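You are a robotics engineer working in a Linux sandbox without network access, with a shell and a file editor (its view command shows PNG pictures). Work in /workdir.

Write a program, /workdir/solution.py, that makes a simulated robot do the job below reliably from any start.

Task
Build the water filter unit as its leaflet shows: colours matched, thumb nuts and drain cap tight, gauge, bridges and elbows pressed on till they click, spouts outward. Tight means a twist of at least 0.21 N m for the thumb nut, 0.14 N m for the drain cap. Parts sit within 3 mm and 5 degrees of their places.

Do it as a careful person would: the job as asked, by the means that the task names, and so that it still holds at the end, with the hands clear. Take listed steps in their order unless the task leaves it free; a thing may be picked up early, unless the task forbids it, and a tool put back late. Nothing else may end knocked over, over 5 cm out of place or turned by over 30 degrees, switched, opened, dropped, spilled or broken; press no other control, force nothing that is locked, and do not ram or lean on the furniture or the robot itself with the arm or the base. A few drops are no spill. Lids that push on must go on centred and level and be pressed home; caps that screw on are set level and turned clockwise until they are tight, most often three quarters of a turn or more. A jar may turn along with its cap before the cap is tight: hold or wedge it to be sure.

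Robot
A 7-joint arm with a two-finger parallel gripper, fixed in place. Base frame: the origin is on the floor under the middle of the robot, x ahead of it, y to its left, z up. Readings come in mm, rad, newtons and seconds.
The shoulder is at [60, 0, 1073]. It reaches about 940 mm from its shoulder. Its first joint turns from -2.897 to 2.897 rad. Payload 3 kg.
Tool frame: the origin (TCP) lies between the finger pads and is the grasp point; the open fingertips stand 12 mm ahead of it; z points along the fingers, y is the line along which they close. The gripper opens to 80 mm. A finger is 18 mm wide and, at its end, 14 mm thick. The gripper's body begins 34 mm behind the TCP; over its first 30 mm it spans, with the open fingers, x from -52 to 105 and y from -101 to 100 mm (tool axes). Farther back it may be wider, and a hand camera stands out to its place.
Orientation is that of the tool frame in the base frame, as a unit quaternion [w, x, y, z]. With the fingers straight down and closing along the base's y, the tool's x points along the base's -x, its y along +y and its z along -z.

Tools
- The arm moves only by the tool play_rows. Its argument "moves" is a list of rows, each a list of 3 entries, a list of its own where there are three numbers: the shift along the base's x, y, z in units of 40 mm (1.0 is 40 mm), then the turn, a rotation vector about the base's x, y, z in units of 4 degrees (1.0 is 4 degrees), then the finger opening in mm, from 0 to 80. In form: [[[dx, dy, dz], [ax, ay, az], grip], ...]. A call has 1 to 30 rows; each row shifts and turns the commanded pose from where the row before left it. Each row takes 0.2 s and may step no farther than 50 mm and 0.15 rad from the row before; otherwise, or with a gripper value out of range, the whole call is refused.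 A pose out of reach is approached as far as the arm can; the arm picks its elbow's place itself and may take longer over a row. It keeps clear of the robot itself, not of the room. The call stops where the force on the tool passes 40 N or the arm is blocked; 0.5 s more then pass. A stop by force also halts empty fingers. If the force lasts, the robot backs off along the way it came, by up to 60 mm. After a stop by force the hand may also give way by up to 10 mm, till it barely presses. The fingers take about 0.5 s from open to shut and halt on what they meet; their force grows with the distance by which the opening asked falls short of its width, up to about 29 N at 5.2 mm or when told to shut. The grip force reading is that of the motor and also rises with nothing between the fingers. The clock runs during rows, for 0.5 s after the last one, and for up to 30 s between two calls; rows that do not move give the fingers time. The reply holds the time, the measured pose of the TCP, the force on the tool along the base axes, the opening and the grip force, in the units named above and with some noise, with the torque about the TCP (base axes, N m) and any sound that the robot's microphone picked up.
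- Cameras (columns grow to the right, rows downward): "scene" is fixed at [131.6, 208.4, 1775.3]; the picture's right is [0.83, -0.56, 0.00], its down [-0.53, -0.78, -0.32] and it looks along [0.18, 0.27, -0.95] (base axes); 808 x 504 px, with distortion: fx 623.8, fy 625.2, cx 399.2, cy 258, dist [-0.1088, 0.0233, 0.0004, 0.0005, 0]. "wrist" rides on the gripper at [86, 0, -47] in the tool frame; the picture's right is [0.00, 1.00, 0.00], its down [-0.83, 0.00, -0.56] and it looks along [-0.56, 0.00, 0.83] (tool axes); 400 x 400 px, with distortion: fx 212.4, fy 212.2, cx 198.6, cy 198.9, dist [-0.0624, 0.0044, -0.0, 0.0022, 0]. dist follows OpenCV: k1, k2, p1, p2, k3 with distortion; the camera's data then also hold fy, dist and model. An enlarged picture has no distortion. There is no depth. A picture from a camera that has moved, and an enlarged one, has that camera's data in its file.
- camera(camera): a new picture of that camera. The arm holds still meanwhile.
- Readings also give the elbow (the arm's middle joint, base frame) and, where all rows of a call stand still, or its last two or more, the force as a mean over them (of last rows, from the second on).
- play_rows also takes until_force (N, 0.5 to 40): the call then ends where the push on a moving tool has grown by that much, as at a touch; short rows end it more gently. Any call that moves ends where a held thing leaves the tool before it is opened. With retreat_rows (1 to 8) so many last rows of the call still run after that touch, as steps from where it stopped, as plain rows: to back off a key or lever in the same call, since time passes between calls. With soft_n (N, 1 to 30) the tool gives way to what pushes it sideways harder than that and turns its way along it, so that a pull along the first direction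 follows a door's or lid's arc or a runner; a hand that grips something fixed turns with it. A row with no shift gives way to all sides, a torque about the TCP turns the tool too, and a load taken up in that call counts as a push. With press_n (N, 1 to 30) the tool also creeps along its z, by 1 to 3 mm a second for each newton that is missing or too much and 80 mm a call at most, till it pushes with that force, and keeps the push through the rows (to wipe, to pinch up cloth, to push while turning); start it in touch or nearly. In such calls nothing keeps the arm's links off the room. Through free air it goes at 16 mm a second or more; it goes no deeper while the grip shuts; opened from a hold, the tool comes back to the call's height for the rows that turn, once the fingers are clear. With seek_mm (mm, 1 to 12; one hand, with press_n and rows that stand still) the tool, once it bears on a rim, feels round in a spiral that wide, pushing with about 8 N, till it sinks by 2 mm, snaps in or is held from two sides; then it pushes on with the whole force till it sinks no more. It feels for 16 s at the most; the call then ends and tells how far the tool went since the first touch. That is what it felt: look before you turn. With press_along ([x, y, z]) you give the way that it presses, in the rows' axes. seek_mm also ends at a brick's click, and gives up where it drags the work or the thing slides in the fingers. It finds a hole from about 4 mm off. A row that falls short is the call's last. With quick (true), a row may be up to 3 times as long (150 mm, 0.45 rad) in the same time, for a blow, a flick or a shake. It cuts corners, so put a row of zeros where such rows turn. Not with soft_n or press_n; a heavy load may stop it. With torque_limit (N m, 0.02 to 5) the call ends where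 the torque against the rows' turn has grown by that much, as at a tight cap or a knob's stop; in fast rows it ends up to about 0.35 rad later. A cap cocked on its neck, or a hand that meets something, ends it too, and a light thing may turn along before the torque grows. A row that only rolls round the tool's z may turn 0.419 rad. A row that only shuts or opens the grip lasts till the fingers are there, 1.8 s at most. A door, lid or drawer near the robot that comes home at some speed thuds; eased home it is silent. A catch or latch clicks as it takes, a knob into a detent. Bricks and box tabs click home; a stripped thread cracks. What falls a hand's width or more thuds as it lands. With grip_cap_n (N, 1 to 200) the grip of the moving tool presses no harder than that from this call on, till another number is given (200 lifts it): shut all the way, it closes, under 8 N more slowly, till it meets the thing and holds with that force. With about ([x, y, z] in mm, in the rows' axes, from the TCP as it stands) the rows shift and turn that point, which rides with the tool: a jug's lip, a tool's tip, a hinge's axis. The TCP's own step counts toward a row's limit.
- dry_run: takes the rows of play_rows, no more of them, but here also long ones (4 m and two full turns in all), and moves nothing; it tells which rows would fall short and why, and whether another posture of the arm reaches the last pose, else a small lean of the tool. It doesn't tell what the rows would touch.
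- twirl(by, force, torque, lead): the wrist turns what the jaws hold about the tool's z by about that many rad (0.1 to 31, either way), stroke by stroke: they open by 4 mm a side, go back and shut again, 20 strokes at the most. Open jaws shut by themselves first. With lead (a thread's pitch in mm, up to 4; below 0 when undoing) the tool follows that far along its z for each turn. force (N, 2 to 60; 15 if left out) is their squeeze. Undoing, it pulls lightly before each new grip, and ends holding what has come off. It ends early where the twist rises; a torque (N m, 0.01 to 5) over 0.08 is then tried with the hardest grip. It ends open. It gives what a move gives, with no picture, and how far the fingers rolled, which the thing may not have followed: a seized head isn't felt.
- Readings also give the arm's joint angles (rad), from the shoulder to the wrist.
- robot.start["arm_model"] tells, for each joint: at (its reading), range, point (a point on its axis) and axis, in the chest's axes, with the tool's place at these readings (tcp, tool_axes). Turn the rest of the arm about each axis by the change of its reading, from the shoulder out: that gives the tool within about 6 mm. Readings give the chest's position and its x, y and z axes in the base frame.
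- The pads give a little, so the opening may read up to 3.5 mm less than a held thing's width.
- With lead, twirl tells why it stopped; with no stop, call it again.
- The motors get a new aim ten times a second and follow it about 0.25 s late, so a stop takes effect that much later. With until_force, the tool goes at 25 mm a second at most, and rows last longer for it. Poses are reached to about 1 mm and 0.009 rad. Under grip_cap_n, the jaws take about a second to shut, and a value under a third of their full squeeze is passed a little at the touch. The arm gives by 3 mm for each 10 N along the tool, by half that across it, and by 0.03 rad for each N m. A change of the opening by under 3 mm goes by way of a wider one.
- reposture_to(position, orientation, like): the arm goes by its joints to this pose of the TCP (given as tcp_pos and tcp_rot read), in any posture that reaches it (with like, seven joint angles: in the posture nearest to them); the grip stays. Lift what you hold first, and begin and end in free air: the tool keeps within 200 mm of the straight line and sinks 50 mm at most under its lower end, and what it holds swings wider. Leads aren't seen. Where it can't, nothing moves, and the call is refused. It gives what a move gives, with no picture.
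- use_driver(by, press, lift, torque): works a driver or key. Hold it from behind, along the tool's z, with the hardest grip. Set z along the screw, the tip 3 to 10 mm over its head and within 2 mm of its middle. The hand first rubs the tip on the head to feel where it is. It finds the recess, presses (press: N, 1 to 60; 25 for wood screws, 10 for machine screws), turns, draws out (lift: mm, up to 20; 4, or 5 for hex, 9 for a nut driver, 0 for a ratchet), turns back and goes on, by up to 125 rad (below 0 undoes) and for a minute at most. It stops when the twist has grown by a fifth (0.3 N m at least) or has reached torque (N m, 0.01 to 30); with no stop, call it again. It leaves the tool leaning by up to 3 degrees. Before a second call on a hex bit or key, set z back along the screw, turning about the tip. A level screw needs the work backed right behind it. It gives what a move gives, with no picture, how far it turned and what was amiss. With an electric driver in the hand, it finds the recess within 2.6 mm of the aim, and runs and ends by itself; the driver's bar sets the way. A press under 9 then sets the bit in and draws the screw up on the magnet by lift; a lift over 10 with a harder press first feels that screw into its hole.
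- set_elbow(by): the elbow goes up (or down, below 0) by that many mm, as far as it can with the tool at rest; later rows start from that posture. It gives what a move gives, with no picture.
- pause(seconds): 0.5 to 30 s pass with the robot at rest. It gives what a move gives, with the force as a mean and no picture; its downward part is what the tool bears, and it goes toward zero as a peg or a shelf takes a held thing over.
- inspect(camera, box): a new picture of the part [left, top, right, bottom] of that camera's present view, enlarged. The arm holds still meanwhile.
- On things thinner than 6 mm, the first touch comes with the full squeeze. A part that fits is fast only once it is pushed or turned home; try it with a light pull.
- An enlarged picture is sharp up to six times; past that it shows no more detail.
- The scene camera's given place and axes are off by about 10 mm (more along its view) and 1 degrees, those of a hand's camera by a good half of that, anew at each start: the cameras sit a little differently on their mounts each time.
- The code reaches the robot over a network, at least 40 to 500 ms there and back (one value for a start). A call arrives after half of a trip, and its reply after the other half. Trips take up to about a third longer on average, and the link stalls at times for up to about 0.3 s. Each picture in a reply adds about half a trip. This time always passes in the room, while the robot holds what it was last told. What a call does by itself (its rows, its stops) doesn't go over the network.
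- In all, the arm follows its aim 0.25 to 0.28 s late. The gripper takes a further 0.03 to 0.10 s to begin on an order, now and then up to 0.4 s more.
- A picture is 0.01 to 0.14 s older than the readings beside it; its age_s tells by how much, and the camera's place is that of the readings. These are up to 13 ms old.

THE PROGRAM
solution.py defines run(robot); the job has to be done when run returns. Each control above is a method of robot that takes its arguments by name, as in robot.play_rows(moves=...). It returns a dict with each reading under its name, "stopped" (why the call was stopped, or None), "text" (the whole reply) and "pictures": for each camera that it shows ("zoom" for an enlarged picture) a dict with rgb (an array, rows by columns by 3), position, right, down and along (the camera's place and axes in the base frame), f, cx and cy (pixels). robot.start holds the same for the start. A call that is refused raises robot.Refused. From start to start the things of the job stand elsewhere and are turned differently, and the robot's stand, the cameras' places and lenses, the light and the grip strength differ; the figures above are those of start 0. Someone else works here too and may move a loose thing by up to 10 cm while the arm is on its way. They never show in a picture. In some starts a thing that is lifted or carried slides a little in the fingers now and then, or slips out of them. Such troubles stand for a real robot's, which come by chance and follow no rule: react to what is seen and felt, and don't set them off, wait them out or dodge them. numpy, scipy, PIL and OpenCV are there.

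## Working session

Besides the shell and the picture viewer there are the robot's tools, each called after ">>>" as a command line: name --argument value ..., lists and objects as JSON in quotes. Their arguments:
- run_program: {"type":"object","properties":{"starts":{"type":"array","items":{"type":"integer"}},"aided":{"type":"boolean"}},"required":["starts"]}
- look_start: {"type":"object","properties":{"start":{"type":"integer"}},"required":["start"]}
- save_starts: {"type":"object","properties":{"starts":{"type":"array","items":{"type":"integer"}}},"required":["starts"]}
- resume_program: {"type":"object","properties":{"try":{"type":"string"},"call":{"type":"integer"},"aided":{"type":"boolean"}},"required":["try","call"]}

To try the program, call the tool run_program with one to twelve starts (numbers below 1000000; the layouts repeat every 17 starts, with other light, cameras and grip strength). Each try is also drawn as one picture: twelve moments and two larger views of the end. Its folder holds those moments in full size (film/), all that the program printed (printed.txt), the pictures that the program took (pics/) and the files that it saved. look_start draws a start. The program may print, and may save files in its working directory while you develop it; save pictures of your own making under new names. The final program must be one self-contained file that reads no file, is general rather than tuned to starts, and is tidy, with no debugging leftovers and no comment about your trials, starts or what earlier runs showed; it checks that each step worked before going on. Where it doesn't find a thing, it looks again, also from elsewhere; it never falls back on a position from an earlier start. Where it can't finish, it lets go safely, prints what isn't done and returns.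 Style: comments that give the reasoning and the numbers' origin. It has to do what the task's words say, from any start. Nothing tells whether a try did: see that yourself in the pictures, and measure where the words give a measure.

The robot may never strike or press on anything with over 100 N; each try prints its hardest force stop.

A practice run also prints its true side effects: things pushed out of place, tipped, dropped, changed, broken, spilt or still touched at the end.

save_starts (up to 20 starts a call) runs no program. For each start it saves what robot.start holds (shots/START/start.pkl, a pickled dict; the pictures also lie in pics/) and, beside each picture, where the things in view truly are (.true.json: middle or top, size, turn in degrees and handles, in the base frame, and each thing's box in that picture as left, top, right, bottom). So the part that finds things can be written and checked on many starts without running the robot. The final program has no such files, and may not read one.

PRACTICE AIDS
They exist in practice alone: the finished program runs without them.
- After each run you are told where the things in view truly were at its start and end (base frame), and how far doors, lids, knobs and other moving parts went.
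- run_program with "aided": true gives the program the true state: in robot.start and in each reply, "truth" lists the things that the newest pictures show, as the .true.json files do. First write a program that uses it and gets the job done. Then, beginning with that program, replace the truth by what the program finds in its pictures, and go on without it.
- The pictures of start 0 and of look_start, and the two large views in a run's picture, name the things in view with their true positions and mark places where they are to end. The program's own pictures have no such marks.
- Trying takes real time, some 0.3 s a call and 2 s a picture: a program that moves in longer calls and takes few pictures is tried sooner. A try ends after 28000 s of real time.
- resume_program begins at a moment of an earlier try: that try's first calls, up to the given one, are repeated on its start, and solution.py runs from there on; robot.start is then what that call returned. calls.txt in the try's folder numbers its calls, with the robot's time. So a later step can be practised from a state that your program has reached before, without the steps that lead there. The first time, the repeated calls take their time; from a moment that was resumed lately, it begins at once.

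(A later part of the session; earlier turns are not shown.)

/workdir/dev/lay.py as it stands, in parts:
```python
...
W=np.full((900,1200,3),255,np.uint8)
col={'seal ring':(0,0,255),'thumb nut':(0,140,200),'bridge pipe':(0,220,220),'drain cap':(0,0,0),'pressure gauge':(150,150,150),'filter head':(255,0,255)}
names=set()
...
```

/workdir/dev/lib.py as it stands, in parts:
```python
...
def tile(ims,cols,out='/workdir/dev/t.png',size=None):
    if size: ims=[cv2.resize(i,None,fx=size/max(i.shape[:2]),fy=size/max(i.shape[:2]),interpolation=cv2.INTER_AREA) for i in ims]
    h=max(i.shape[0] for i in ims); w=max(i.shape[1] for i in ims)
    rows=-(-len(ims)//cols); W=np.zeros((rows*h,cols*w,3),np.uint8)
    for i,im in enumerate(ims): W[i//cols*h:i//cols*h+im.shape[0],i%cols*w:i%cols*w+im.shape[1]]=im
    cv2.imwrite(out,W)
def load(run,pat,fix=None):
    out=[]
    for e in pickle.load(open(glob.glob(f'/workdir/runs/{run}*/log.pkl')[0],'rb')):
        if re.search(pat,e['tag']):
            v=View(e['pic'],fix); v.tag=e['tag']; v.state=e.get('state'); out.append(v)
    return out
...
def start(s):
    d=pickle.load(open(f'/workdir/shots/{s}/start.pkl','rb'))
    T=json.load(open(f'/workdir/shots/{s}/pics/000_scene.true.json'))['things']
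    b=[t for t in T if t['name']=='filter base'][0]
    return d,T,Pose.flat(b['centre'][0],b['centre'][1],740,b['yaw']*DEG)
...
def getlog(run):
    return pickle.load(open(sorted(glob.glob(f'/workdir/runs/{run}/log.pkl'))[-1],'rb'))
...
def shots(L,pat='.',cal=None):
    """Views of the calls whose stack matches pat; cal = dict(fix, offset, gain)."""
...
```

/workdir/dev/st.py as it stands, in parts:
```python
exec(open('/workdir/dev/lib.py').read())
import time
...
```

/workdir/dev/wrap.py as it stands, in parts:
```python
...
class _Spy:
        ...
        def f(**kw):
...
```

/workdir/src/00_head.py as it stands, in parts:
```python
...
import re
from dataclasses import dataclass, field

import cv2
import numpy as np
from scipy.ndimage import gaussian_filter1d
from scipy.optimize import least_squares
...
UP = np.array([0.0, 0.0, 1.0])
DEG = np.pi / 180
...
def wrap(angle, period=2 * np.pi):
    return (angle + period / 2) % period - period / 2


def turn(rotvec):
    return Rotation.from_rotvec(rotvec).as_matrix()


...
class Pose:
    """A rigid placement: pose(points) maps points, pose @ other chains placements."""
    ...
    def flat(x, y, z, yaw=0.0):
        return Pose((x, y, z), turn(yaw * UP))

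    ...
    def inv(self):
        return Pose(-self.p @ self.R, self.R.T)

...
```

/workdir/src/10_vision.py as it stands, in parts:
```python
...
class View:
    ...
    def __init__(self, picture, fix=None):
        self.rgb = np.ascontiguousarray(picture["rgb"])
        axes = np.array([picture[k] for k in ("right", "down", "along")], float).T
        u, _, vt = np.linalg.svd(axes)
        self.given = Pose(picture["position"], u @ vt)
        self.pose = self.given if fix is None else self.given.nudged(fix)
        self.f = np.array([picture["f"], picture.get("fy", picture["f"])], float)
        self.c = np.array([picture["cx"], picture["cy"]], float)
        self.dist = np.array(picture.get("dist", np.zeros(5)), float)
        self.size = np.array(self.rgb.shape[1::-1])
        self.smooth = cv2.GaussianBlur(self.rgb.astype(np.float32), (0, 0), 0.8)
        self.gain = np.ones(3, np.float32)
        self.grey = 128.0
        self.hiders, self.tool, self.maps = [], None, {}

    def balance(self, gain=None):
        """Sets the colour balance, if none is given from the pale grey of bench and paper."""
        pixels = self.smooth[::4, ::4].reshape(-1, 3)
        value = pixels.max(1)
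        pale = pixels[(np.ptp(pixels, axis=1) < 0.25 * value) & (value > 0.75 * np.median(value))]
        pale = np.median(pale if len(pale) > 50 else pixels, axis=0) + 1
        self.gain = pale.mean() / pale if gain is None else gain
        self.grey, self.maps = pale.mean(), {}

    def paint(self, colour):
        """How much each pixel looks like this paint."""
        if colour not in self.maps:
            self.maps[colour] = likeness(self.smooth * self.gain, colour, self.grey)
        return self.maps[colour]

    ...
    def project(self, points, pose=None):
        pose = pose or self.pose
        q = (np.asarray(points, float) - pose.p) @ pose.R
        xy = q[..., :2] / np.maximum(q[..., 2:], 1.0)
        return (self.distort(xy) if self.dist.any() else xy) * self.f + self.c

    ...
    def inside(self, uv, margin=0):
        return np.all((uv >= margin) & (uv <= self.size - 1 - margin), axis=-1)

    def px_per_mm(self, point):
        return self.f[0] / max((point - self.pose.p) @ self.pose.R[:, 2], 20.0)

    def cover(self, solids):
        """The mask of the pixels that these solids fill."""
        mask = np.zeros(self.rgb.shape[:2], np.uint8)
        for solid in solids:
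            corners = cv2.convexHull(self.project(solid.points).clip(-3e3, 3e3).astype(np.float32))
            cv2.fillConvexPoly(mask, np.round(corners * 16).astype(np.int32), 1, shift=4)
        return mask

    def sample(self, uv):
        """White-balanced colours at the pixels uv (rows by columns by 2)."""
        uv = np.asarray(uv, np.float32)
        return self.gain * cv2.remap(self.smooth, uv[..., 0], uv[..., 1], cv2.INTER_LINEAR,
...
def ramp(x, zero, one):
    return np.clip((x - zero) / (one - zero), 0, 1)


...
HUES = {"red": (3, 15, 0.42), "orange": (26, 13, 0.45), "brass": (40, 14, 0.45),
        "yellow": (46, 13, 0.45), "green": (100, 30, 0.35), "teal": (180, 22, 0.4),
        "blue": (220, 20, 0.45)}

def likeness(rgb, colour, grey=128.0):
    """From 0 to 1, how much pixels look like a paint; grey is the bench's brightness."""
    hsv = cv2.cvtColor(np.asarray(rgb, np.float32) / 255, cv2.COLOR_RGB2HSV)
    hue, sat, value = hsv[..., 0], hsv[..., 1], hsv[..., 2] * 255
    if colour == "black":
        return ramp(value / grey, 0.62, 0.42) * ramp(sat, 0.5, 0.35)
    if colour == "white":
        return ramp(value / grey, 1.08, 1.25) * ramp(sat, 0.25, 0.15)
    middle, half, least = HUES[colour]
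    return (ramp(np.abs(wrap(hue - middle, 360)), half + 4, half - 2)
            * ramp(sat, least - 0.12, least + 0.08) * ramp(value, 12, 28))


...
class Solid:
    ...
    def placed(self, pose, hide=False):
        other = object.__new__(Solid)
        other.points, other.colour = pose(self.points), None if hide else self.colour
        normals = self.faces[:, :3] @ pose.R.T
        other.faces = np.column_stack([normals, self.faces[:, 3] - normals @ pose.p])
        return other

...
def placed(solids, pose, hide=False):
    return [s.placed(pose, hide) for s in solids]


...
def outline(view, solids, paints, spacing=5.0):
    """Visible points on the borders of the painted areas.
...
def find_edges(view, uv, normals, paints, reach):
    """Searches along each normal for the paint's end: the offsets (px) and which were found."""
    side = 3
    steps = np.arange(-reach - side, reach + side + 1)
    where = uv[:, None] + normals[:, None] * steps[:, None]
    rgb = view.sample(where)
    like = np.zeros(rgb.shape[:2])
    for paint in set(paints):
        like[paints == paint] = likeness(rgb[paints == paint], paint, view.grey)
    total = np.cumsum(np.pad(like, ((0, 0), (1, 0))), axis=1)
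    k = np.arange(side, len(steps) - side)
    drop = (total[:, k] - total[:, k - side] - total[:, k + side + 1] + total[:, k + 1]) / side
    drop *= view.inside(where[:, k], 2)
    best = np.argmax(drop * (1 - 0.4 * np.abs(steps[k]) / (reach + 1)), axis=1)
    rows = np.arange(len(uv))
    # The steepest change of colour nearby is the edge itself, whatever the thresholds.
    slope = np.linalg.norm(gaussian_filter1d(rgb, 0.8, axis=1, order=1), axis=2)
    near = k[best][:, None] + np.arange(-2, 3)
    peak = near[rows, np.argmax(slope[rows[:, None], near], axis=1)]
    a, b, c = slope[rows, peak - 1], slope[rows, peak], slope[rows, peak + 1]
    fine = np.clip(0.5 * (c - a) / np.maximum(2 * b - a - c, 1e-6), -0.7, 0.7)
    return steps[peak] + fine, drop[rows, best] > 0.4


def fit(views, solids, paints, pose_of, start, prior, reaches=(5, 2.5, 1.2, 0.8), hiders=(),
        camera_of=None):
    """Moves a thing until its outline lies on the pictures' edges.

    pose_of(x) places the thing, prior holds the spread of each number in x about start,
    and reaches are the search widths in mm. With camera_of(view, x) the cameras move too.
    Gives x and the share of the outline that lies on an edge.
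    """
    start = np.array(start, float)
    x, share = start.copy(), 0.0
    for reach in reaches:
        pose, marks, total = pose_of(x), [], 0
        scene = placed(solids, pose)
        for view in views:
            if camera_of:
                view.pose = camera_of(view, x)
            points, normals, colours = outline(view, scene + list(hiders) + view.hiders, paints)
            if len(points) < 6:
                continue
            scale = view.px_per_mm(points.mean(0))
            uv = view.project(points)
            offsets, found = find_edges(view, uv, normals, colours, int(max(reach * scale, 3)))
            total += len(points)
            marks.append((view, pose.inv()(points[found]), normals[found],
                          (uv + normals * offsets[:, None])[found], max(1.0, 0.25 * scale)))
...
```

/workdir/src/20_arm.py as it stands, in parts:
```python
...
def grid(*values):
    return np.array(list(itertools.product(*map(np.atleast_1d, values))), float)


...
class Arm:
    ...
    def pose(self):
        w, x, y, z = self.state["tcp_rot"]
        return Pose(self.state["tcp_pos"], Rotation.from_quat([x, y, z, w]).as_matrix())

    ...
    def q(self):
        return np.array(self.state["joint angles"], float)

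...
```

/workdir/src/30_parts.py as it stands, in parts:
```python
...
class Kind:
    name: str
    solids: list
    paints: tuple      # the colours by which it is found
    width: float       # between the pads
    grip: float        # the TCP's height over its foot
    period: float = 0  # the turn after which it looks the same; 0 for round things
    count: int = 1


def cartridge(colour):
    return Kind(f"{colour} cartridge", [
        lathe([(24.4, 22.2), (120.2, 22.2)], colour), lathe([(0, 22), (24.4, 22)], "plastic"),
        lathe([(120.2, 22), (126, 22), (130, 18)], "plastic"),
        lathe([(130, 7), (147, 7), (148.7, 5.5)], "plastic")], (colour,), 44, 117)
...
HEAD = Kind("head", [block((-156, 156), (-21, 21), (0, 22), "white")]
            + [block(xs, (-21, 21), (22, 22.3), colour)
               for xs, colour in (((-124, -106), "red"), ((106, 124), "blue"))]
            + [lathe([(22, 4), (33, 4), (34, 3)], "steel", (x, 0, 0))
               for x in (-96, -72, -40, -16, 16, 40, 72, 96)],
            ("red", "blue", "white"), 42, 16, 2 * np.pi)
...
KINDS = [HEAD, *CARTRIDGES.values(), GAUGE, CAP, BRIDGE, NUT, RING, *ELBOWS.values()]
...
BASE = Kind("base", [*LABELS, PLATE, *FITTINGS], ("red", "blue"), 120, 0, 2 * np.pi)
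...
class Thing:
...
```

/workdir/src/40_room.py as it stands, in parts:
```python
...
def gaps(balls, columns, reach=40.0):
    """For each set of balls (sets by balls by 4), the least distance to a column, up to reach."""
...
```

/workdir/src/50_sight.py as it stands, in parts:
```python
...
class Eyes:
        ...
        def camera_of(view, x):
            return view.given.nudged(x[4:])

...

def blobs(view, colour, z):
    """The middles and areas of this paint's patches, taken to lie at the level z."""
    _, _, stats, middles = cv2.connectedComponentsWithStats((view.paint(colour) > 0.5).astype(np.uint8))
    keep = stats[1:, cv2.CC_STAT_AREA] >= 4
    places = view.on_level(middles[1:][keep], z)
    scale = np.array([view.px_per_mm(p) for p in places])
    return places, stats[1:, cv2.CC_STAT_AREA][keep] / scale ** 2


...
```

View /workdir/dev/t.png

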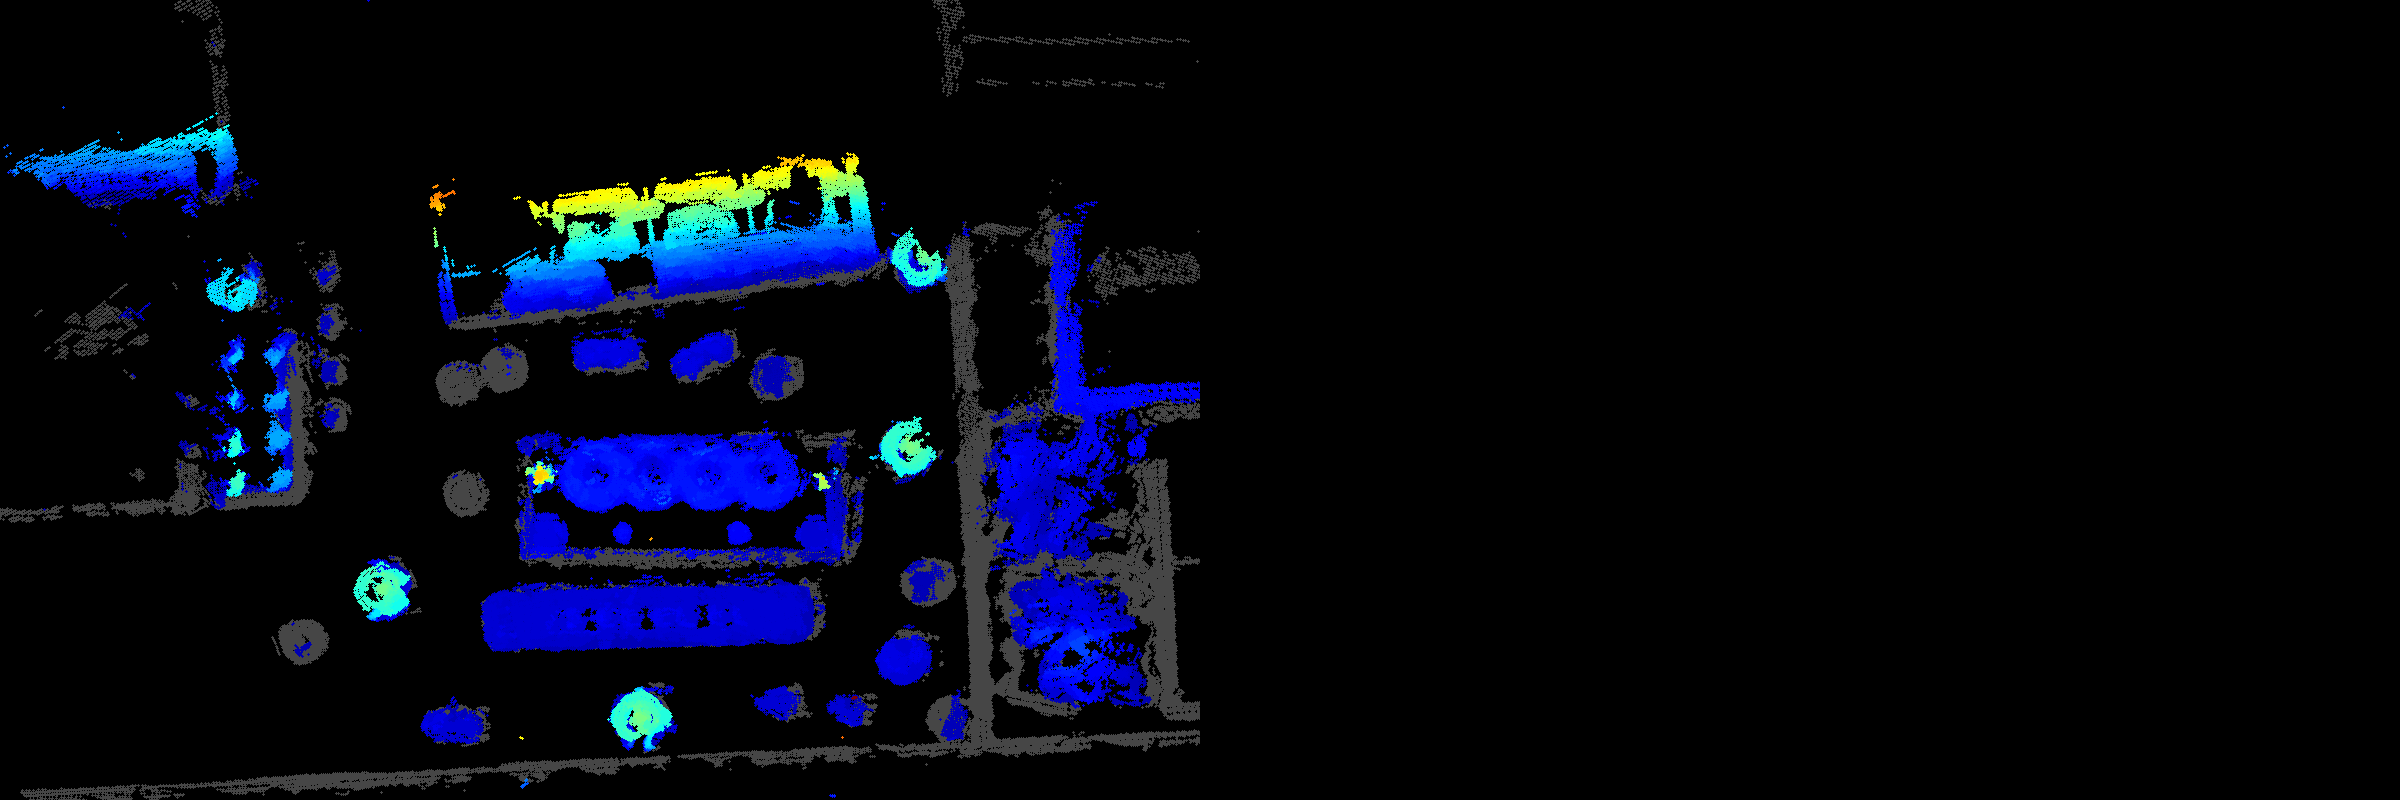

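```bash
cd /workdir && cat > src/52_relief.py <<'EOF'
# ---------------------------------------------------------------- the furniture's shape

def straightened(view):
    """The picture's fine detail without distortion, where it is valid, and its camera matrix."""
    K = np.array([[view.f[0], 0, view.c[0]], [0, view.f[1], view.c[1]], [0, 0, 1]])
    # Ratios to the neighbourhood don't depend on the exposure.
    detail = np.log(cv2.GaussianBlur(view.rgb.astype(np.float32), (0, 0), 0.6) + 20)
    detail -= cv2.GaussianBlur(detail, (0, 0), 3)
    valid = cv2.undistort(1 - view.cover(view.hiders), K, view.dist)
    return cv2.undistort(detail, K, view.dist), cv2.erode(valid, np.ones((13, 13))), K


def stereo_points(views, level):
    """Points on textured surfaces, from pictures taken some cm apart.

    Each height is tried in turn: at the right one, all pictures agree around a pixel.
    """
    def power(image):
        return cv2.blur(cv2.transform(image * image, np.ones((1, 3))), (7, 7))

    (first, valid, K), eye = straightened(views[0]), views[0].pose
    to_rays, contrast = eye.R @ np.linalg.inv(K), power(first) + 1e-4
    # Even steps in parallax, of about half a pixel, from below the bench to near the camera.
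    drops = 1 / np.linspace(1 / (eye.p[2] - level + 60), 1 / 130, 130)
    cost = np.zeros((len(drops), *valid.shape), np.float32)
    for view in views[1:]:
        other, other_valid, K = straightened(view)
        for i, drop in enumerate(drops):
            plane = np.eye(3) - np.outer(eye.p - view.pose.p, UP) / drop
            moved, seen = (cv2.warpPerspective(image, K @ view.pose.R.T @ plane @ to_rays, valid.shape[::-1],
                                               flags=cv2.INTER_LINEAR | cv2.WARP_INVERSE_MAP)
                           for image in (other, other_valid))
            cost[i] += np.where(seen, power(first - moved) / contrast, 1) / (len(views) - 1)
    # Only edges themselves count, as the window smears them over their surroundings.
    rows, columns = np.nonzero(valid & (np.linalg.norm(first, axis=2) > 0.08))
    cost = cost[:, rows, columns]
    best = cost.argmin(0)
    rival = np.where(np.abs(np.arange(len(drops))[:, None] - best) > 5, cost, 9).min(0)
    sure = (cost.min(0) < np.minimum(0.28, 0.5 * rival)) & (best > 0)
    rays = np.column_stack([columns, rows, np.ones(len(rows))])[sure] @ to_rays.T
    return eye.p - rays * (drops[best[sure]] / rays[:, 2])[:, None]


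def furniture_columns(points, base, known):
    """Columns for what the points show beside the known things' columns."""
    cell, span = 12.0, 660.0
    local = base.inv()(points)
    edges = np.arange(-span, span + 1, cell)
    counts = np.histogramdd(local, (edges, edges, np.arange(10, 340, cell)))[0]
    middles = base(grid(edges[:-1] + cell / 2, edges[:-1] + cell / 2, 0))
    # Stereo smears a thing by about 10 mm.
    beside = gaps(np.append(middles, np.zeros((len(middles), 1)), 1)[:, None], known) > 16
    counts *= beside.reshape(*counts.shape[:2], 1)
    # False matches come in small clumps; real surfaces give hundreds of points.
    solid = (counts > 1) & (uniform_filter(counts, 3, mode="constant") * 27 > 40)
    tops = (solid * (10 + cell * np.arange(1, counts.shape[2] + 1))).max(2).astype(np.float32)
    # Plain patches between the edges give no points, so gaps of a few cm are filled.
    tops = cv2.morphologyEx(tops, cv2.MORPH_CLOSE, np.ones((5, 5))).ravel() * beside
    return np.array([(x, y, base.yaw, cell / 2, cell / 2, 0, base.p[2] + top)
                     for (x, y, _), top in zip(middles, tops) if top]).reshape(-1, 7)
EOF
cat > src/51_find.py <<'EOF'
# ---------------------------------------------------------------- finding the parts

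def overlap(view, thing, free):
    """How well the thing's paints match the picture in and about its outline (0 to 1).

    Only the free pixels count; None if too little of the thing is in sight.
    """
    solids = sorted(thing.solids, key=lambda s: -np.linalg.norm(s.points.mean(0) - view.pose.p))
    uv = view.project(np.vstack([s.points for s in solids if s.colour in thing.kind.paints]))
    if view.inside(uv).mean() < 0.6:
        return None
    model = np.zeros(free.shape, np.uint8)
    for solid in sorted(solids, key=lambda s: s.points[:, 2].max()):
        view.fill(model, solid, 1 + (*thing.kind.paints, solid.colour).index(solid.colour))
    rim = 2 * int(5 * view.px_per_mm(thing.pose.p)) + 3
    window = (cv2.dilate(np.minimum(model, 1), np.ones((rim, rim))) & free) > 0
    painted = (model > 0) & (model <= len(thing.kind.paints))
    if np.sum(painted & window) < max(0.6 * painted.sum(), 12):
        return None
    shares = []
    for i, paint in enumerate(thing.kind.paints):
        want, seen = model[window] == i + 1, view.paint(paint)[window]
        shares += [np.sum(want * seen) / np.maximum(want, seen).sum()] if want.any() else []
    return np.mean(shares)


class Search:
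    """Looks for things in a set of pictures, past the things that are already known."""

    def __init__(self, views, known):
        self.views = views
        self.hiders = [solid for thing in known for solid in thing.hiders]
        self.free = [1 - view.cover(self.hiders + view.hiders) for view in views]

    def score(self, thing):
        """Unknown things hide it in some views, so the better ones count. None if it is out of sight."""
        shares = [overlap(view, thing, free) for view, free in zip(self.views, self.free)]
        shares = [share for share in shares if share is not None]
        return np.percentile(shares, 60) if shares else None

    def refined(self, thing, reaches):
        """The thing slid and turned on its level until it fits, and the share of outline that does."""
        def pose_of(x):
            return Pose(thing.pose.p + [x[0], x[1], 0], turn(x[2] * UP) @ thing.pose.R)

        spin = 0.5 if thing.kind.period or thing.pose.tilt > 0.5 else 1e-4
        x, share = fit(self.views, thing.kind.solids, thing.kind.paints, pose_of, np.zeros(3),
                       np.array([30, 30, spin]), reaches, self.hiders)
        return Thing(thing.kind, pose_of(x)), share

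    def patches(self, colour, z):
        """The middles of this paint's patches on whose place most views agree, the surest first."""
        places = [blobs(view, colour, z, free) for view, free in zip(self.views, self.free)]
        places = np.vstack([middles[(areas > 60) & (areas < 9000)] for middles, areas in places])
        around = places[:, None] + grid([-6, 0, 6], [-6, 0, 6], 0)
        votes, seen = np.zeros((2, len(places)))
        for view, free in zip(self.views, self.free):
            uv = view.project(around)
            u, v = np.clip(uv.round().astype(int), 0, view.size - 1).transpose(2, 0, 1)
            counts = view.inside(uv) * free[v, u]
            votes += np.sum(counts * view.paint(colour)[v, u], 1)
            seen += counts.sum(1)
        agreement, kept = votes / (seen + 3), []
        for i in np.argsort(-agreement):
            if agreement[i] > 0.25 and all(np.linalg.norm(places[i] - other) > 16 for other in kept):
                kept.append(places[i])
        return kept

    def guesses(self, kind, level):
        """Groups of poses; each group stands for one place where such a thing may be."""
        if kind is HEAD:
            reds, blues = (self.patches(colour, level + 22) for colour in ("red", "blue"))
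            return [[Pose.flat(*(red + blue)[:2] / 2, level, np.arctan2(*(blue - red)[1::-1]))]
                    for red, blue in itertools.product(reds, blues)
                    if abs(np.linalg.norm(blue - red) - 230) < 15]
        middle = kind.paint_middle
        yaws = np.arange(0, max(kind.period, 1e-3) - 1e-6, 30 * DEG)
        return [[Pose.flat(*place, yaw) @ Pose(-middle) for yaw in yaws]
                for place in self.patches(kind.paints[0], level + middle[2])]

    def find(self, kind, level, allowed):
        """The things of this kind at allowed places, with their scores, the best first."""
        found = []
        for poses in self.guesses(kind, level):
            if allowed(poses[0].p):
                things = [Thing(kind, pose) for pose in poses]
                scores = [self.score(thing) or 0 for thing in things]
                if max(scores) > 0.25:
                    thing, _ = self.refined(things[np.argmax(scores)], (10, 5, 3))
                    found.append((self.score(thing) or 0, thing))
        kept = []
        for score, thing in sorted(found, key=lambda pair: -pair[0]):
            if all(np.linalg.norm(thing.pose.p - other.pose.p) > 20 for _, other in kept):
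                kept.append((score, thing))
        return kept
EOF
python3 - <<'EOF'
p='/workdir/src/10_vision.py'; s=open(p).read()
s=s.replace('''        for solid in solids:
            corners = cv2.convexHull(self.project(solid.points).clip(-3e3, 3e3).astype(np.float32))
            cv2.fillConvexPoly(mask, np.round(corners * 16).astype(np.int32), 1, shift=4)
        return mask
''','''        for solid in solids:
            self.fill(mask, solid, 1)
        return mask

    def fill(self, mask, solid, value):
        corners = cv2.convexHull(self.project(solid.points).clip(-3e3, 3e3).astype(np.float32))
        cv2.fillConvexPoly(mask, np.round(corners * 16).astype(np.int32), value, shift=4)
''')
open(p,'w').write(s)
p='/workdir/src/50_sight.py'; s=open(p).read()
s=s.replace('''def blobs(view, colour, z):''','''def blobs(view, colour, z, free=1):''').replace('''    _, _, stats, middles = cv2.connectedComponentsWithStats((view.paint(colour) > 0.5).astype(np.uint8))''','''    mask = (view.paint(colour) > 0.5).astype(np.uint8) & free
    _, _, stats, middles = cv2.connectedComponentsWithStats(mask)''')
open(p,'w').write(s)
p='/workdir/src/30_parts.py'; s=open(p).read()
s=s.replace('''    count: int = 1
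''','''    count: int = 1

    @property
    def paint_middle(self):
        hulls = [ConvexHull(s.points) for s in self.solids if s.colour == self.paints[0]]
        return np.average([h.points.mean(0) for h in hulls], 0, [h.volume for h in hulls])
''')
open(p,'w').write(s)
p='/workdir/src/00_head.py'; s=open(p).read()
s=s.replace('import gaussian_filter1d','import gaussian_filter1d, uniform_filter')
open(p,'w').write(s)
EOF
cat > dev/fd.py <<'EOF'
exec(open('/workdir/dev/lib.py').read())
import time
NAMES={'sediment cartridge':'orange cartridge','carbon cartridge':'black cartridge','membrane cartridge':'teal cartridge','mineral cartridge':'green cartridge','filter head':'head','pressure gauge':'gauge','bridge pipe':'bridge'}
for run in sys.argv[1:]:
    L=getlog(run); cal=L['survey']; B=Pose(*cal['base'])
    V=shots(L,'survey',cal); t=time.time()
    T={}
    for c in L['calls']:
        for x in c[2].get('truth') or []: T[(x['name'],tuple(np.round(np.array(x['centre'])/5)))]=x
    T=list(T.values())
    known=[Thing(BASE,B)]
    print('==',run)
    for kind in KINDS:
        S=Search(V,known)
        F=S.find(kind,B.p[2],lambda p:(abs(B.inv()(p)[:2]-[-40,20])<[440,340]).all())
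        out=[]
        for n,(s,th) in enumerate(F[:kind.count+2]):
            c=th.pose(np.vstack([q.points for q in kind.solids])); c=(c.min(0)+c.max(0))/2
            x=min(T,key=lambda x:np.linalg.norm(np.array(x['centre'][:2])-c[:2])); e=np.linalg.norm(np.array(x['centre'][:2])-c[:2])
            ok=e<8 and NAMES.get(x['name'],x['name']).split()[-1]==kind.name.split()[-1]
            out.append(('| ' if n==kind.count else '')+'%.2f'%s+('(%.1f%s)'%(e,',%d°'%(wrap(th.pose.yaw-x['yaw']*DEG,kind.period)/DEG) if kind.period else '') if ok else '[X %s]'%B.inv()(th.pose.p)[:2].round()))
        print('  ',kind.name,*out)
        known+=[th for s,th in F[:kind.count] if s>.4]
    print(time.time()-t)
    pickle.dump([(k.kind.name,k.pose.p,k.pose.R) for k in known],open(f'/workdir/runs/{run}/known.pkl','wb'))
EOF
python3 dev/fd.py 017_start0 017_start1
```

```text
== 017_start0
   head 0.65(1.2,0°)
   orange cartridge 0.91(0.5) | 0.59[X [369. 207.]] 0.44[X [-486.  164.]]
   black cartridge 0.77(0.7) | 0.41[X [351.  -9.]] 0.40[X [122. 242.]]
   teal cartridge 0.83(0.7)
   green cartridge 0.71(0.4)
   gauge 0.79(0.9) | 0.52[X [-466.  307.]] 0.42[X [-175.  186.]]
   drain cap 0.80(1.1) | 0.59[X [-403.  146.]] 0.57[X [131. 253.]]
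   bridge 0.71(0.4,0°) 0.68[X [-74. 144.]] 0.68(0.8,0°) | 0.55[X [ 339. -151.]] 0.42[X [255. -85.]]
   thumb nut 0.69(1.2) 0.68(1.3) | 0.55[X [ 344. -133.]] 0.51[X [382. 189.]]
   seal ring 0.58(1.6) 0.54(2.1) 0.52(2.0) 0.48(2.8) | 0.45[X [ 100. -205.]]
   red elbow 0.65[X [ 103. -204.]]
   blue elbow 0.70[X [ 172. -211.]] | 0.22[X [156. 239.]]
140.23917770385742
== 017_start1
   head 0.61(1.6,0°)
   orange cartridge 0.88(1.3) | 0.58[X [355. 210.]]
   black cartridge 0.69(1.7) | 0.50[X [-411.  115.]] 0.43[X [-413.   77.]]
   teal cartridge 0.78(1.5) | 0.41[X [-10. 112.]]
   green cartridge 0.70(0.5)
   gauge 0.82(1.8) | 0.48[X [-476.  334.]] 0.40[X [-167.  -36.]]
   drain cap 0.80(1.4) | 0.59[X [-417.  173.]] 0.59[X [ 51. 250.]]
   bridge 0.76[X [  -2. -165.]] 0.70(0.8,0°) 0.69(0.8,0°) | 0.53[X [ 319. -114.]] 0.52[X [369. 267.]]
   thumb nut 0.72(3.2) 0.66(3.6) | 0.55[X [ 318. -130.]] 0.53[X [382. 290.]]
   seal ring 0.60(2.8) 0.60(3.1) 0.57(2.1) 0.55(2.5) | 0.48[X [  99. -178.]] 0.21[X [-36. 245.]]
   red elbow 0.70[X [  95. -175.]] | 0.24[X [-39. 235.]]
   blue elbow 0.68[X [ 197. -107.]]
125.56377935409546
```

```bash
cd /workdir && cat > dev/pm.py <<'EOF'
exec(open('/workdir/dev/lib.py').read())
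KN={k.name:k for k in KINDS+[BASE]}
ims=[]
for run in sys.argv[1:]:
    L=getlog(run); cal=L['survey']; B=Pose(*cal['base']); V=shots(L,'survey',cal)
    K=[Thing(KN[n],Pose(p,R)) for n,p,R in pickle.load(open(f'/workdir/runs/{run}/known.pkl','rb'))]
    seen=set(); a=[];b=[]
    for th in K[1:]:
        if th.kind.name in seen: continue
        seen.add(th.kind.name); c=th.pose(th.kind.paint_middle)
        v=min(V,key=lambda v:np.linalg.norm(v.project(c)-[200,150])); u=v.project(c); r=18 if 'cartr' not in th.kind.name and th.kind is not HEAD else 36
        M=np.array([[70/r,0,70-u[0]*70/r],[0,70/r,70-u[1]*70/r]])
        a.append(cv2.warpAffine(v.rgb[...,::-1],M,(140,140),flags=cv2.INTER_CUBIC))
        b.append(cv2.cvtColor((cv2.warpAffine(v.paint(th.kind.paints[-1]),M,(140,140))*255).astype(np.uint8),8))
    ims+=a+b
tile(ims,12)
EOF
python3 dev/pm.py 017_start0 017_start1
```

```text
(no output)
```

View /workdir/dev/t.png

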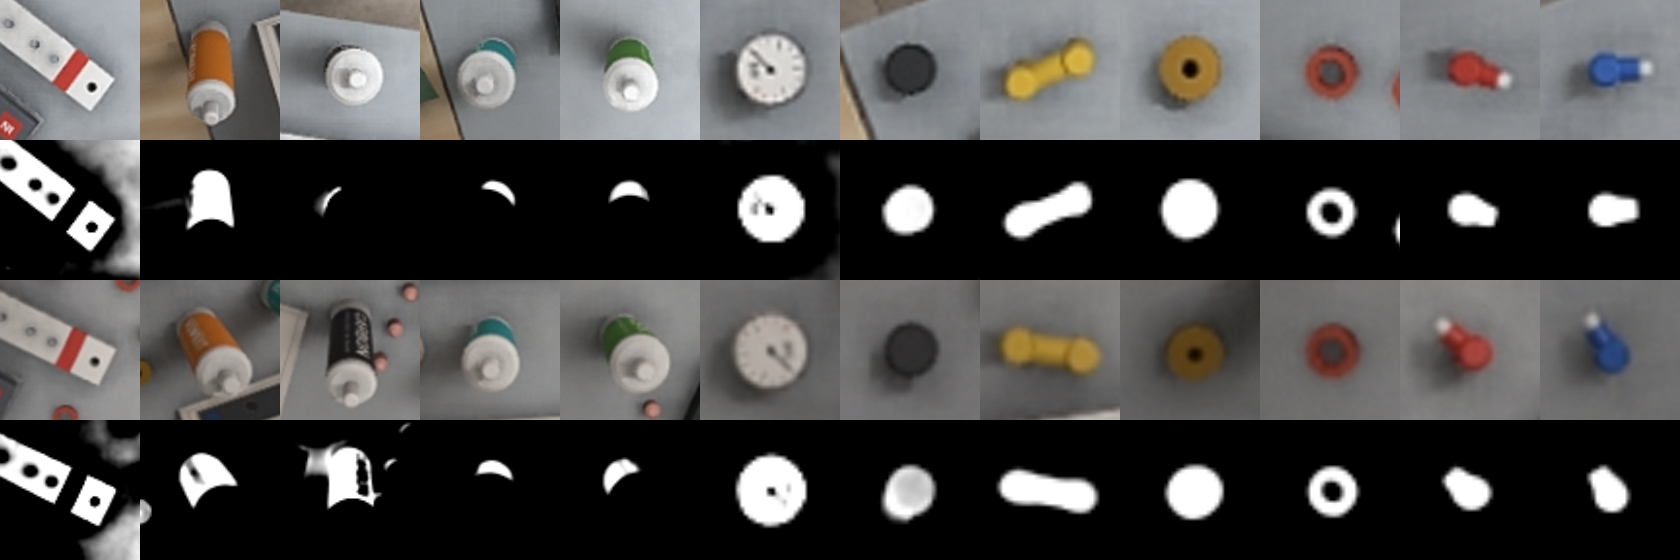

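```bash
cd /workdir && python3 - <<'EOF'
p='/workdir/src/10_vision.py'; s=open(p).read()
s=s.replace('''        self.gain = np.ones(3, np.float32)
        self.grey = 128.0
        self.hiders, self.tool, self.maps = [], None, {}
''','''        self.gain = np.ones(3, np.float32)
        self.hiders, self.tool, self.maps = [], None, {}
''')
s=s.replace('''        self.gain = pale.mean() / pale if gain is None else gain
        self.grey, self.maps = pale.mean(), {}
''','''        self.gain = pale.mean() / pale if gain is None else gain
        self.grey, self.maps = pale.mean(), {}
''')
s=s.replace('''            self.maps[colour] = likeness(self.smooth * self.gain, colour, self.grey)
''','''            # The light is uneven, so black and white are told from what lies within 10 degrees.
            small = cv2.medianBlur(self.rgb.max(2)[::4, ::4], 2 * int(min(self.f[0] / 24, 50)) + 1)
            around = cv2.resize(small, self.rgb.shape[1::-1]).astype(np.float32) + 1
            self.maps[colour] = likeness(self.smooth * self.gain, colour, around)
''')
s=s.replace('''def likeness(rgb, colour, grey=128.0):
    """From 0 to 1, how much pixels look like a paint; grey is the bench's brightness."""''','''def likeness(rgb, colour, around):
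    """From 0 to 1, how much pixels look like a paint, given the brightness around them."""''')
s=s.replace('''        return ramp(value / grey, 0.62, 0.42) * ramp(sat, 0.5, 0.35)''','''        return ramp(value / around, 0.66, 0.48) * ramp(sat, 0.5, 0.35)''')
s=s.replace('''        return ramp(value / grey, 1.08, 1.25) * ramp(sat, 0.25, 0.15)''','''        return ramp(value / around, 1.06, 1.2) * ramp(sat, 0.25, 0.15)''')
old=s[s.index('    like = np.zeros(rgb.shape[:2])'):s.index('    drop *= view.inside')]
new='''    k = np.arange(side, len(steps) - side)
    total = np.cumsum(np.pad(rgb, ((0, 0), (1, 0), (0, 0))), axis=1) / side
    inner, outer = total[:, k] - total[:, k - side], total[:, k + side + 1] - total[:, k + 1]
    # Grey parts have no colour to go by, only a step in it.
    step = np.linalg.norm(inner - outer, axis=2) / (np.linalg.norm(inner + outer, axis=2) + 30)
    drop = step / (step + 0.06)
    for paint in set(paints) & {"black", "white", *HUES}:
        a, b = inner[paints == paint], outer[paints == paint]
        if paint in HUES:
            drop[paints == paint] = likeness(a, paint) - likeness(b, paint)
        else:
            drop[paints == paint] *= ((a.max(2) > b.max(2)) == (paint == "white")) * (np.ptp(a, axis=2) < 50)
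'''
s=s.replace(old,new)
s=s.replace('def likeness(rgb, colour, around):','def likeness(rgb, colour, around=128.0):')
s=s.replace('''    x, share = start.copy(), 0.0
    for reach in reaches:''','''    x, share = start.copy(), 0.0
    corners = np.vstack([s.points for s in placed(solids, pose_of(x))])
    screens = [view.near(corners, list(hiders) + view.hiders, 20) for view in views]
    for reach in reaches:''')
s=s.replace('''        for view in views:
            if camera_of:
                view.pose = camera_of(view, x)
            points, normals, colours = outline(view, scene + list(hiders) + view.hiders, paints)''','''        for view, screen in zip(views, screens):
            if camera_of:
                view.pose = camera_of(view, x)
            points, normals, colours = outline(view, scene + screen, paints)''')
s=s.replace('''    def cover(self, solids):''','''    def near(self, points, solids, margin):
        """Those of the solids that show within about margin mm of the points."""
        uv, margin = self.project(points), margin * self.px_per_mm(points.mean(0))
        low, high = uv.min(0) - margin, uv.max(0) + margin
        return [solid for solid in solids for uv in [self.project(solid.points)]
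                if np.all((uv.max(0) > low) & (uv.min(0) < high))]

    def cover(self, solids):''')
open(p,'w').write(s)
EOF
cat > src/51_find.py <<'EOF'
# ---------------------------------------------------------------- finding the parts

def contrast(view, thing, free):
    """How much more of the thing's paints there is within their outlines than around (up to 1).

    Only the free pixels count; None if too little of the thing is in sight.
    """
    paints, solids = thing.kind.paints, thing.solids
    uv = view.project(np.vstack([s.points for s in solids if s.colour in paints]))
    if view.inside(uv).mean() < 0.6:
        return None
    model = np.zeros(free.shape, np.uint8)
    # The cameras look down, so higher pieces cover lower ones.
    for solid in sorted(solids, key=lambda s: s.points[:, 2].max()):
        view.fill(model, solid, 1 + (*paints, solid.colour).index(solid.colour))
    rim = 2 * int(5 * view.px_per_mm(thing.pose.p)) + 1
    shares = []
    for i, paint in enumerate(paints):
        want = (model == i + 1).astype(np.uint8)
        within = cv2.erode(want, cv2.getStructuringElement(cv2.MORPH_CROSS, (3, 3)))
        around = (cv2.dilate(want, np.ones((rim, rim))) - want) & free & (model == 0)
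        if np.count_nonzero(within & free) > max(0.6 * np.count_nonzero(within), 8):
            shares.append(cv2.mean(view.paint(paint), within & free)[0] - cv2.mean(view.paint(paint), around)[0])
    return np.mean(shares) if shares else None


class Search:
    """Looks for things in a set of pictures, past the things that are already known."""

    def __init__(self, views, known):
        self.hiders = [solid for thing in known for solid in thing.hiders]
        self.free = {view: 1 - view.cover(self.hiders + view.hiders) for view in views}

    def ratings(self, thing, views=None):
        rated = [(contrast(view, thing, self.free[view]), view) for view in views or self.free]
        return sorted((pair for pair in rated if pair[0] is not None), key=lambda pair: -pair[0])

    def score(self, thing, views=None):
        """Unknown things hide it in some views, so the better ones count. None if it is out of sight."""
        shares = [share for share, _ in self.ratings(thing, views)]
        return np.percentile(shares, 60) if shares else None

    def refined(self, thing, reaches):
        """The thing slid and turned on its level until it fits, and the share of outline that does."""
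        def pose_of(x):
            return Pose(thing.pose.p + [x[0], x[1], 0], turn(x[2] * UP) @ thing.pose.R)

        views = [view for _, view in self.ratings(thing)[:6]] or list(self.free)
        spin = 0.5 if thing.kind.period or thing.pose.tilt > 0.5 else 1e-4
        x, share = fit(views, thing.kind.solids, thing.kind.paints, pose_of, np.zeros(3),
                       np.array([30, 30, spin]), reaches, self.hiders)
        return Thing(thing.kind, pose_of(x)), share

    def patches(self, colour, z):
        """The middles of this paint's patches on whose place most views agree, the surest first."""
        places = [blobs(view, colour, z, free) for view, free in self.free.items()]
        places = np.vstack([middles[(areas > 60) & (areas < 9000)] for middles, areas in places])
        around = places[:, None] + grid([-6, 0, 6], [-6, 0, 6], 0)
        votes, seen = np.zeros((2, len(places)))
        for view, free in self.free.items():
            uv = view.project(around)
            u, v = np.clip(uv.round().astype(int), 0, view.size - 1).transpose(2, 0, 1)
            counts = view.inside(uv) * free[v, u]
            votes += np.sum(counts * view.paint(colour)[v, u], 1)
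            seen += counts.sum(1)
        agreement, kept = votes / (seen + 3), []
        for i in np.argsort(-agreement):
            if agreement[i] > 0.25 and all(np.linalg.norm(places[i] - other) > 16 for other in kept):
                kept.append(places[i])
        return kept

    def guesses(self, kind, level):
        """Groups of poses; each group stands for one place where such a thing may be."""
        if kind is HEAD:
            reds, blues = (self.patches(colour, level + 22) for colour in ("red", "blue"))
            return [[Pose.flat(*(red + blue)[:2] / 2, level, np.arctan2(*(blue - red)[1::-1]))]
                    for red, blue in itertools.product(reds, blues)
                    if abs(np.linalg.norm(blue - red) - 230) < 15]
        middle = kind.paint_middle
        yaws = np.arange(0, max(kind.period, 1e-3) - 1e-6, 30 * DEG)
        return [[Pose.flat(*place, yaw) @ Pose(-middle) for yaw in yaws]
                for place in self.patches(kind.paints[0], level + middle[2])]

    def find(self, kind, level, allowed):
        """The things of this kind at allowed places, with their scores, the best first."""
        rough = []
        for poses in self.guesses(kind, level):
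            things = [Thing(kind, pose) for pose in poses if allowed(pose.p)]
            rated = self.ratings(things[0]) if things else []
            if rated and rated[len(rated) // 3][0] > 0.1:
                views = [view for _, view in rated[:4]]
                thing = max(things, key=lambda thing: self.score(thing, views) or 0)
                rough.append((self.score(thing) or 0, thing))
        kept = []
        for _, thing in sorted(rough, key=lambda pair: -pair[0])[:kind.count + 3]:
            thing, _ = self.refined(thing, (10, 5, 3))
            if all(np.linalg.norm(thing.pose.p - other.pose.p) > 20 for _, other in kept):
                kept.append((self.score(thing) or 0, thing))
        return sorted(kept, key=lambda pair: -pair[0])
EOF
python3 - <<'EOF'
p='/workdir/src/30_parts.py'; s=open(p).read()
s=s.replace("    @property\n    def paint_middle","    @cached_property\n    def paint_middle")
open(p,'w').write(s)
p='/workdir/src/00_head.py'; s=open(p).read()
s=s.replace("from dataclasses import dataclass, field\n","from dataclasses import dataclass\nfrom functools import cached_property\n")
open(p,'w').write(s)
p='/workdir/dev/fd.py'; s=open(p).read()
s=s.replace("ok=e<8 and NAMES.get(x['name'],x['name']).split()[-1]==kind.name.split()[-1]","ok=e<9 and NAMES.get(x['name'],x['name']).split()[-1]==kind.name.split()[-1]").replace("print('  ',kind.name,*out)","print('  ',kind.name,*out,end=';')")
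open(p,'w').write(s)
EOF
export OMP_NUM_THREADS=1; (python3 dev/fd.py 017_start0 017_start1 017_start2 > /tmp/a.txt & python3 dev/fd.py 017_start3 017_start4 017_start5 > /tmp/b.txt; wait; cat /tmp/a.txt /tmp/b.txt)
```

```text
== 017_start0
   head 0.83(1.0,0°);   orange cartridge 0.94(0.5) | 0.28[X [-464.  131.]] 0.27[X [-484.  162.]];   black cartridge 0.92(0.4) | 0.30[X [-281.  -82.]] 0.27[X [ 273. -217.]];   teal cartridge 0.91(0.7);   green cartridge 0.85(0.6);   gauge 0.96(0.7) | 0.42[X [  95. -241.]] 0.38[X [  24. -245.]];   drain cap 0.95(1.0) | 0.59[X [257.  53.]] 0.44[X [-272.  -81.]];   bridge 0.90(0.9,0°) 0.86[X [-74. 144.]] 0.81(0.7,0°) | 0.37[X [253. -75.]] 0.31[X [ 93. 125.]];   thumb nut 0.86(1.5) 0.85(1.0) | 0.22[X [-431.  154.]] 0.21[X [-472.  111.]];   seal ring 0.73(1.6) 0.71(2.0) 0.67(2.2) 0.59(2.7) | 0.52[X [ 103. -207.]];   red elbow 0.83[X [ 103. -204.]] | 0.26[X [ -3. 220.]];   blue elbow 0.87[X [ 172. -212.]] | 0.29[X [156. 240.]];36.828068256378174
== 017_start1
   head 0.83(2.1,0°);   orange cartridge 0.94(1.6) | 0.32[X [-471.   68.]] 0.20[X [351. 207.]];   black cartridge 0.73(1.2) | 0.25[X [-27. 243.]] 0.23[X [-440.   26.]];   teal cartridge 0.87(0.5) | 0.28[X [ -9. 112.]];   green cartridge 0.81(0.4);   gauge 1.00(2.0) | 0.32[X [-375.  197.]] 0.22[X [-366.   66.]];   drain cap 0.92(2.1) | 0.60[X [-417.  174.]] 0.52[X [-284.  225.]];   bridge 0.85(0.9,0°) 0.82(1.1,0°) 0.40[X [224. 216.]] | 0.38[X [182. 160.]] 0.35[X [368. 277.]];   thumb nut 0.86(3.8) 0.85(3.3) | 0.31[X [381. 293.]] 0.24[X [-446.   59.]];   seal ring 0.76(3.4) 0.76(3.6) 0.70(3.0) 0.62(3.0) | 0.48[X [  95. -178.]] 0.24[X [-29. 248.]];   red elbow 0.68[X [  95. -178.]] | 0.29[X [-39. 235.]];   blue elbow 0.88[X [ 198. -107.]] | 0.27[X [122. 233.]];32.84192633628845
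== 017_start2
   head 0.85(1.7,0°) | 0.26[X [-109. -154.]] 0.24[X [-106. -197.]];   orange cartridge 0.94(1.4) | 0.19[X [-366.  146.]] 0.19[X [406.  92.]];   black cartridge 0.49(8.3) | 0.27[X [ 99. 183.]];   teal cartridge 0.89(0.8);   green cartridge 0.85(0.6);   gauge 0.99(2.9) | 0.49[X [-167.   59.]] 0.44[X [-187.  169.]];   drain cap 0.90(1.4) | 0.43[X [ 45. 213.]] 0.43[X [-24. 214.]];   bridge 0.94(1.5,0°) 0.92(1.5,0°) 0.42[X [210. 127.]] | 0.36[X [204.   1.]] 0.24[X [ 353. -130.]];   thumb nut 0.87(1.5) 0.56[X [-482.  234.]] | 0.46[X [351. -99.]] 0.36[X [-162. -163.]];   seal ring 0.79(0.5) 0.68(2.8) 0.68(3.1) 0.66(3.1) | 0.62[X [ 195. -185.]] 0.21[X [-54. 204.]];   red elbow 0.90[X [ 192. -187.]] | 0.28[X [-48. 193.]] 0.15[X [-41. 241.]];   blue elbow 0.87[X [   5. -181.]] | 0.26[X [117. 207.]];37.99169158935547
== 017_start3
   head 0.87(1.2,0°) | 0.24[X [ 100. -162.]];   orange cartridge 0.92(1.8) | 0.23[X [-382.  116.]] 0.19[X [-471.  208.]];   black cartridge 0.73[X [-281. -148.]] | 0.25[X [273. 280.]] 0.23[X [-45. 201.]];   teal cartridge 0.92(3.6);   green cartridge 0.84(1.5);   gauge 1.00(2.6) | 0.58[X [169.  82.]] 0.37[X [-82. 200.]];   drain cap 0.94(2.6) | 0.43[X [146. 140.]] 0.00[X [ 51. 152.]];   bridge 0.89[X [ 125. -204.]] 0.88(1.1,0°) 0.84(1.1,0°) | 0.38[X [257.  86.]] 0.28[X [ 332. -103.]];   thumb nut 0.87(2.2) 0.85(2.7) | 0.45[X [342. -94.]] 0.25[X [173. 293.]];   seal ring 0.72(3.7) 0.68(2.9) 0.64(3.1) 0.64(3.7) | 0.58[X [   6. -214.]] 0.33[X [ 88. 301.]];   red elbow 0.85[X [   4. -216.]] | 0.33[X [ 61. 226.]] 0.17[X [ 82. 278.]];   blue elbow 0.90[X [201. -21.]] | 0.27[X [221. 234.]];38.193466901779175
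== 017_start4
   head 0.85(1.4,0°) | 0.30[X [  13. -169.]];   orange cartridge 0.93(1.0) | 0.21[X [-353.  164.]] 0.20[X [-438.  226.]];   black cartridge 0.95(1.3) | 0.34[X [-390.   54.]] 0.30[X [-354.   95.]];   teal cartridge 0.94(1.5);   green cartridge 0.95(1.7);   gauge 0.98(2.3) | 0.43[X [-462.  208.]] 0.31[X [  55. -220.]];   drain cap 0.94(1.1) | 0.46[X [-70. 248.]] 0.43[X [120. 278.]];   bridge 0.88(1.0,0°) 0.86[X [-183. -183.]] 0.38[X [282. 117.]] | 0.31[X [-479.  254.]] 0.28[X [ 146. -218.]];   thumb nut 0.90(0.9) 0.88(0.8) | 0.46[X [  84. -207.]] 0.45[X [361. -90.]];   seal ring 0.73(2.2) 0.72(1.3) 0.69(2.0) 0.69(2.7) | 0.56[X [ 225. -130.]] 0.16[X [ 34. 260.]];   red elbow 0.87[X [ 220. -129.]] | 0.25[X [ 33. 248.]];   blue elbow 0.73[X [163. 139.]] | 0.26[X [177. 330.]] 0.26[X [191. 275.]];37.65305423736572
== 017_start5
   head 0.87(1.0,0°) | 0.25[X [225.  74.]];   orange cartridge 0.86(0.8) | 0.38[X [-428.  160.]] 0.25[X [135.  54.]];   black cartridge 0.47[X [-215.   24.]] | 0.29[X [-364.  113.]] 0.18[X [-400.  102.]];   teal cartridge 0.86(0.7);   green cartridge 0.83(1.3);   gauge 0.98(2.1) | 0.46[X [-169.   -9.]] 0.18[X [-216.   68.]];   drain cap 0.98(0.6) | 0.54[X [-233.   47.]] 0.47[X [100. 229.]];   bridge 0.93[X [  50. -205.]] 0.89(1.0,0°) 0.41[X [150.  85.]] | 0.38[X [ 335. -120.]] 0.37[X [ 62. 133.]];   thumb nut 0.85(1.5) 0.48[X [-212. -175.]] | 0.48[X [-214. -153.]] 0.42[X [-478.  333.]];   seal ring 0.77[X [225. -32.]] 0.73(0.3) 0.72(3.1) 0.70(2.6) | 0.67(2.7) 0.35[X [ 71. 232.]];   red elbow 0.48[X [-250.  -58.]] | 0.30[X [ 68. 216.]] 0.02[X [100. 266.]];   blue elbow 0.91[X [ 150. -225.]] | 0.22[X [225. 178.]];38.00484871864319
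```

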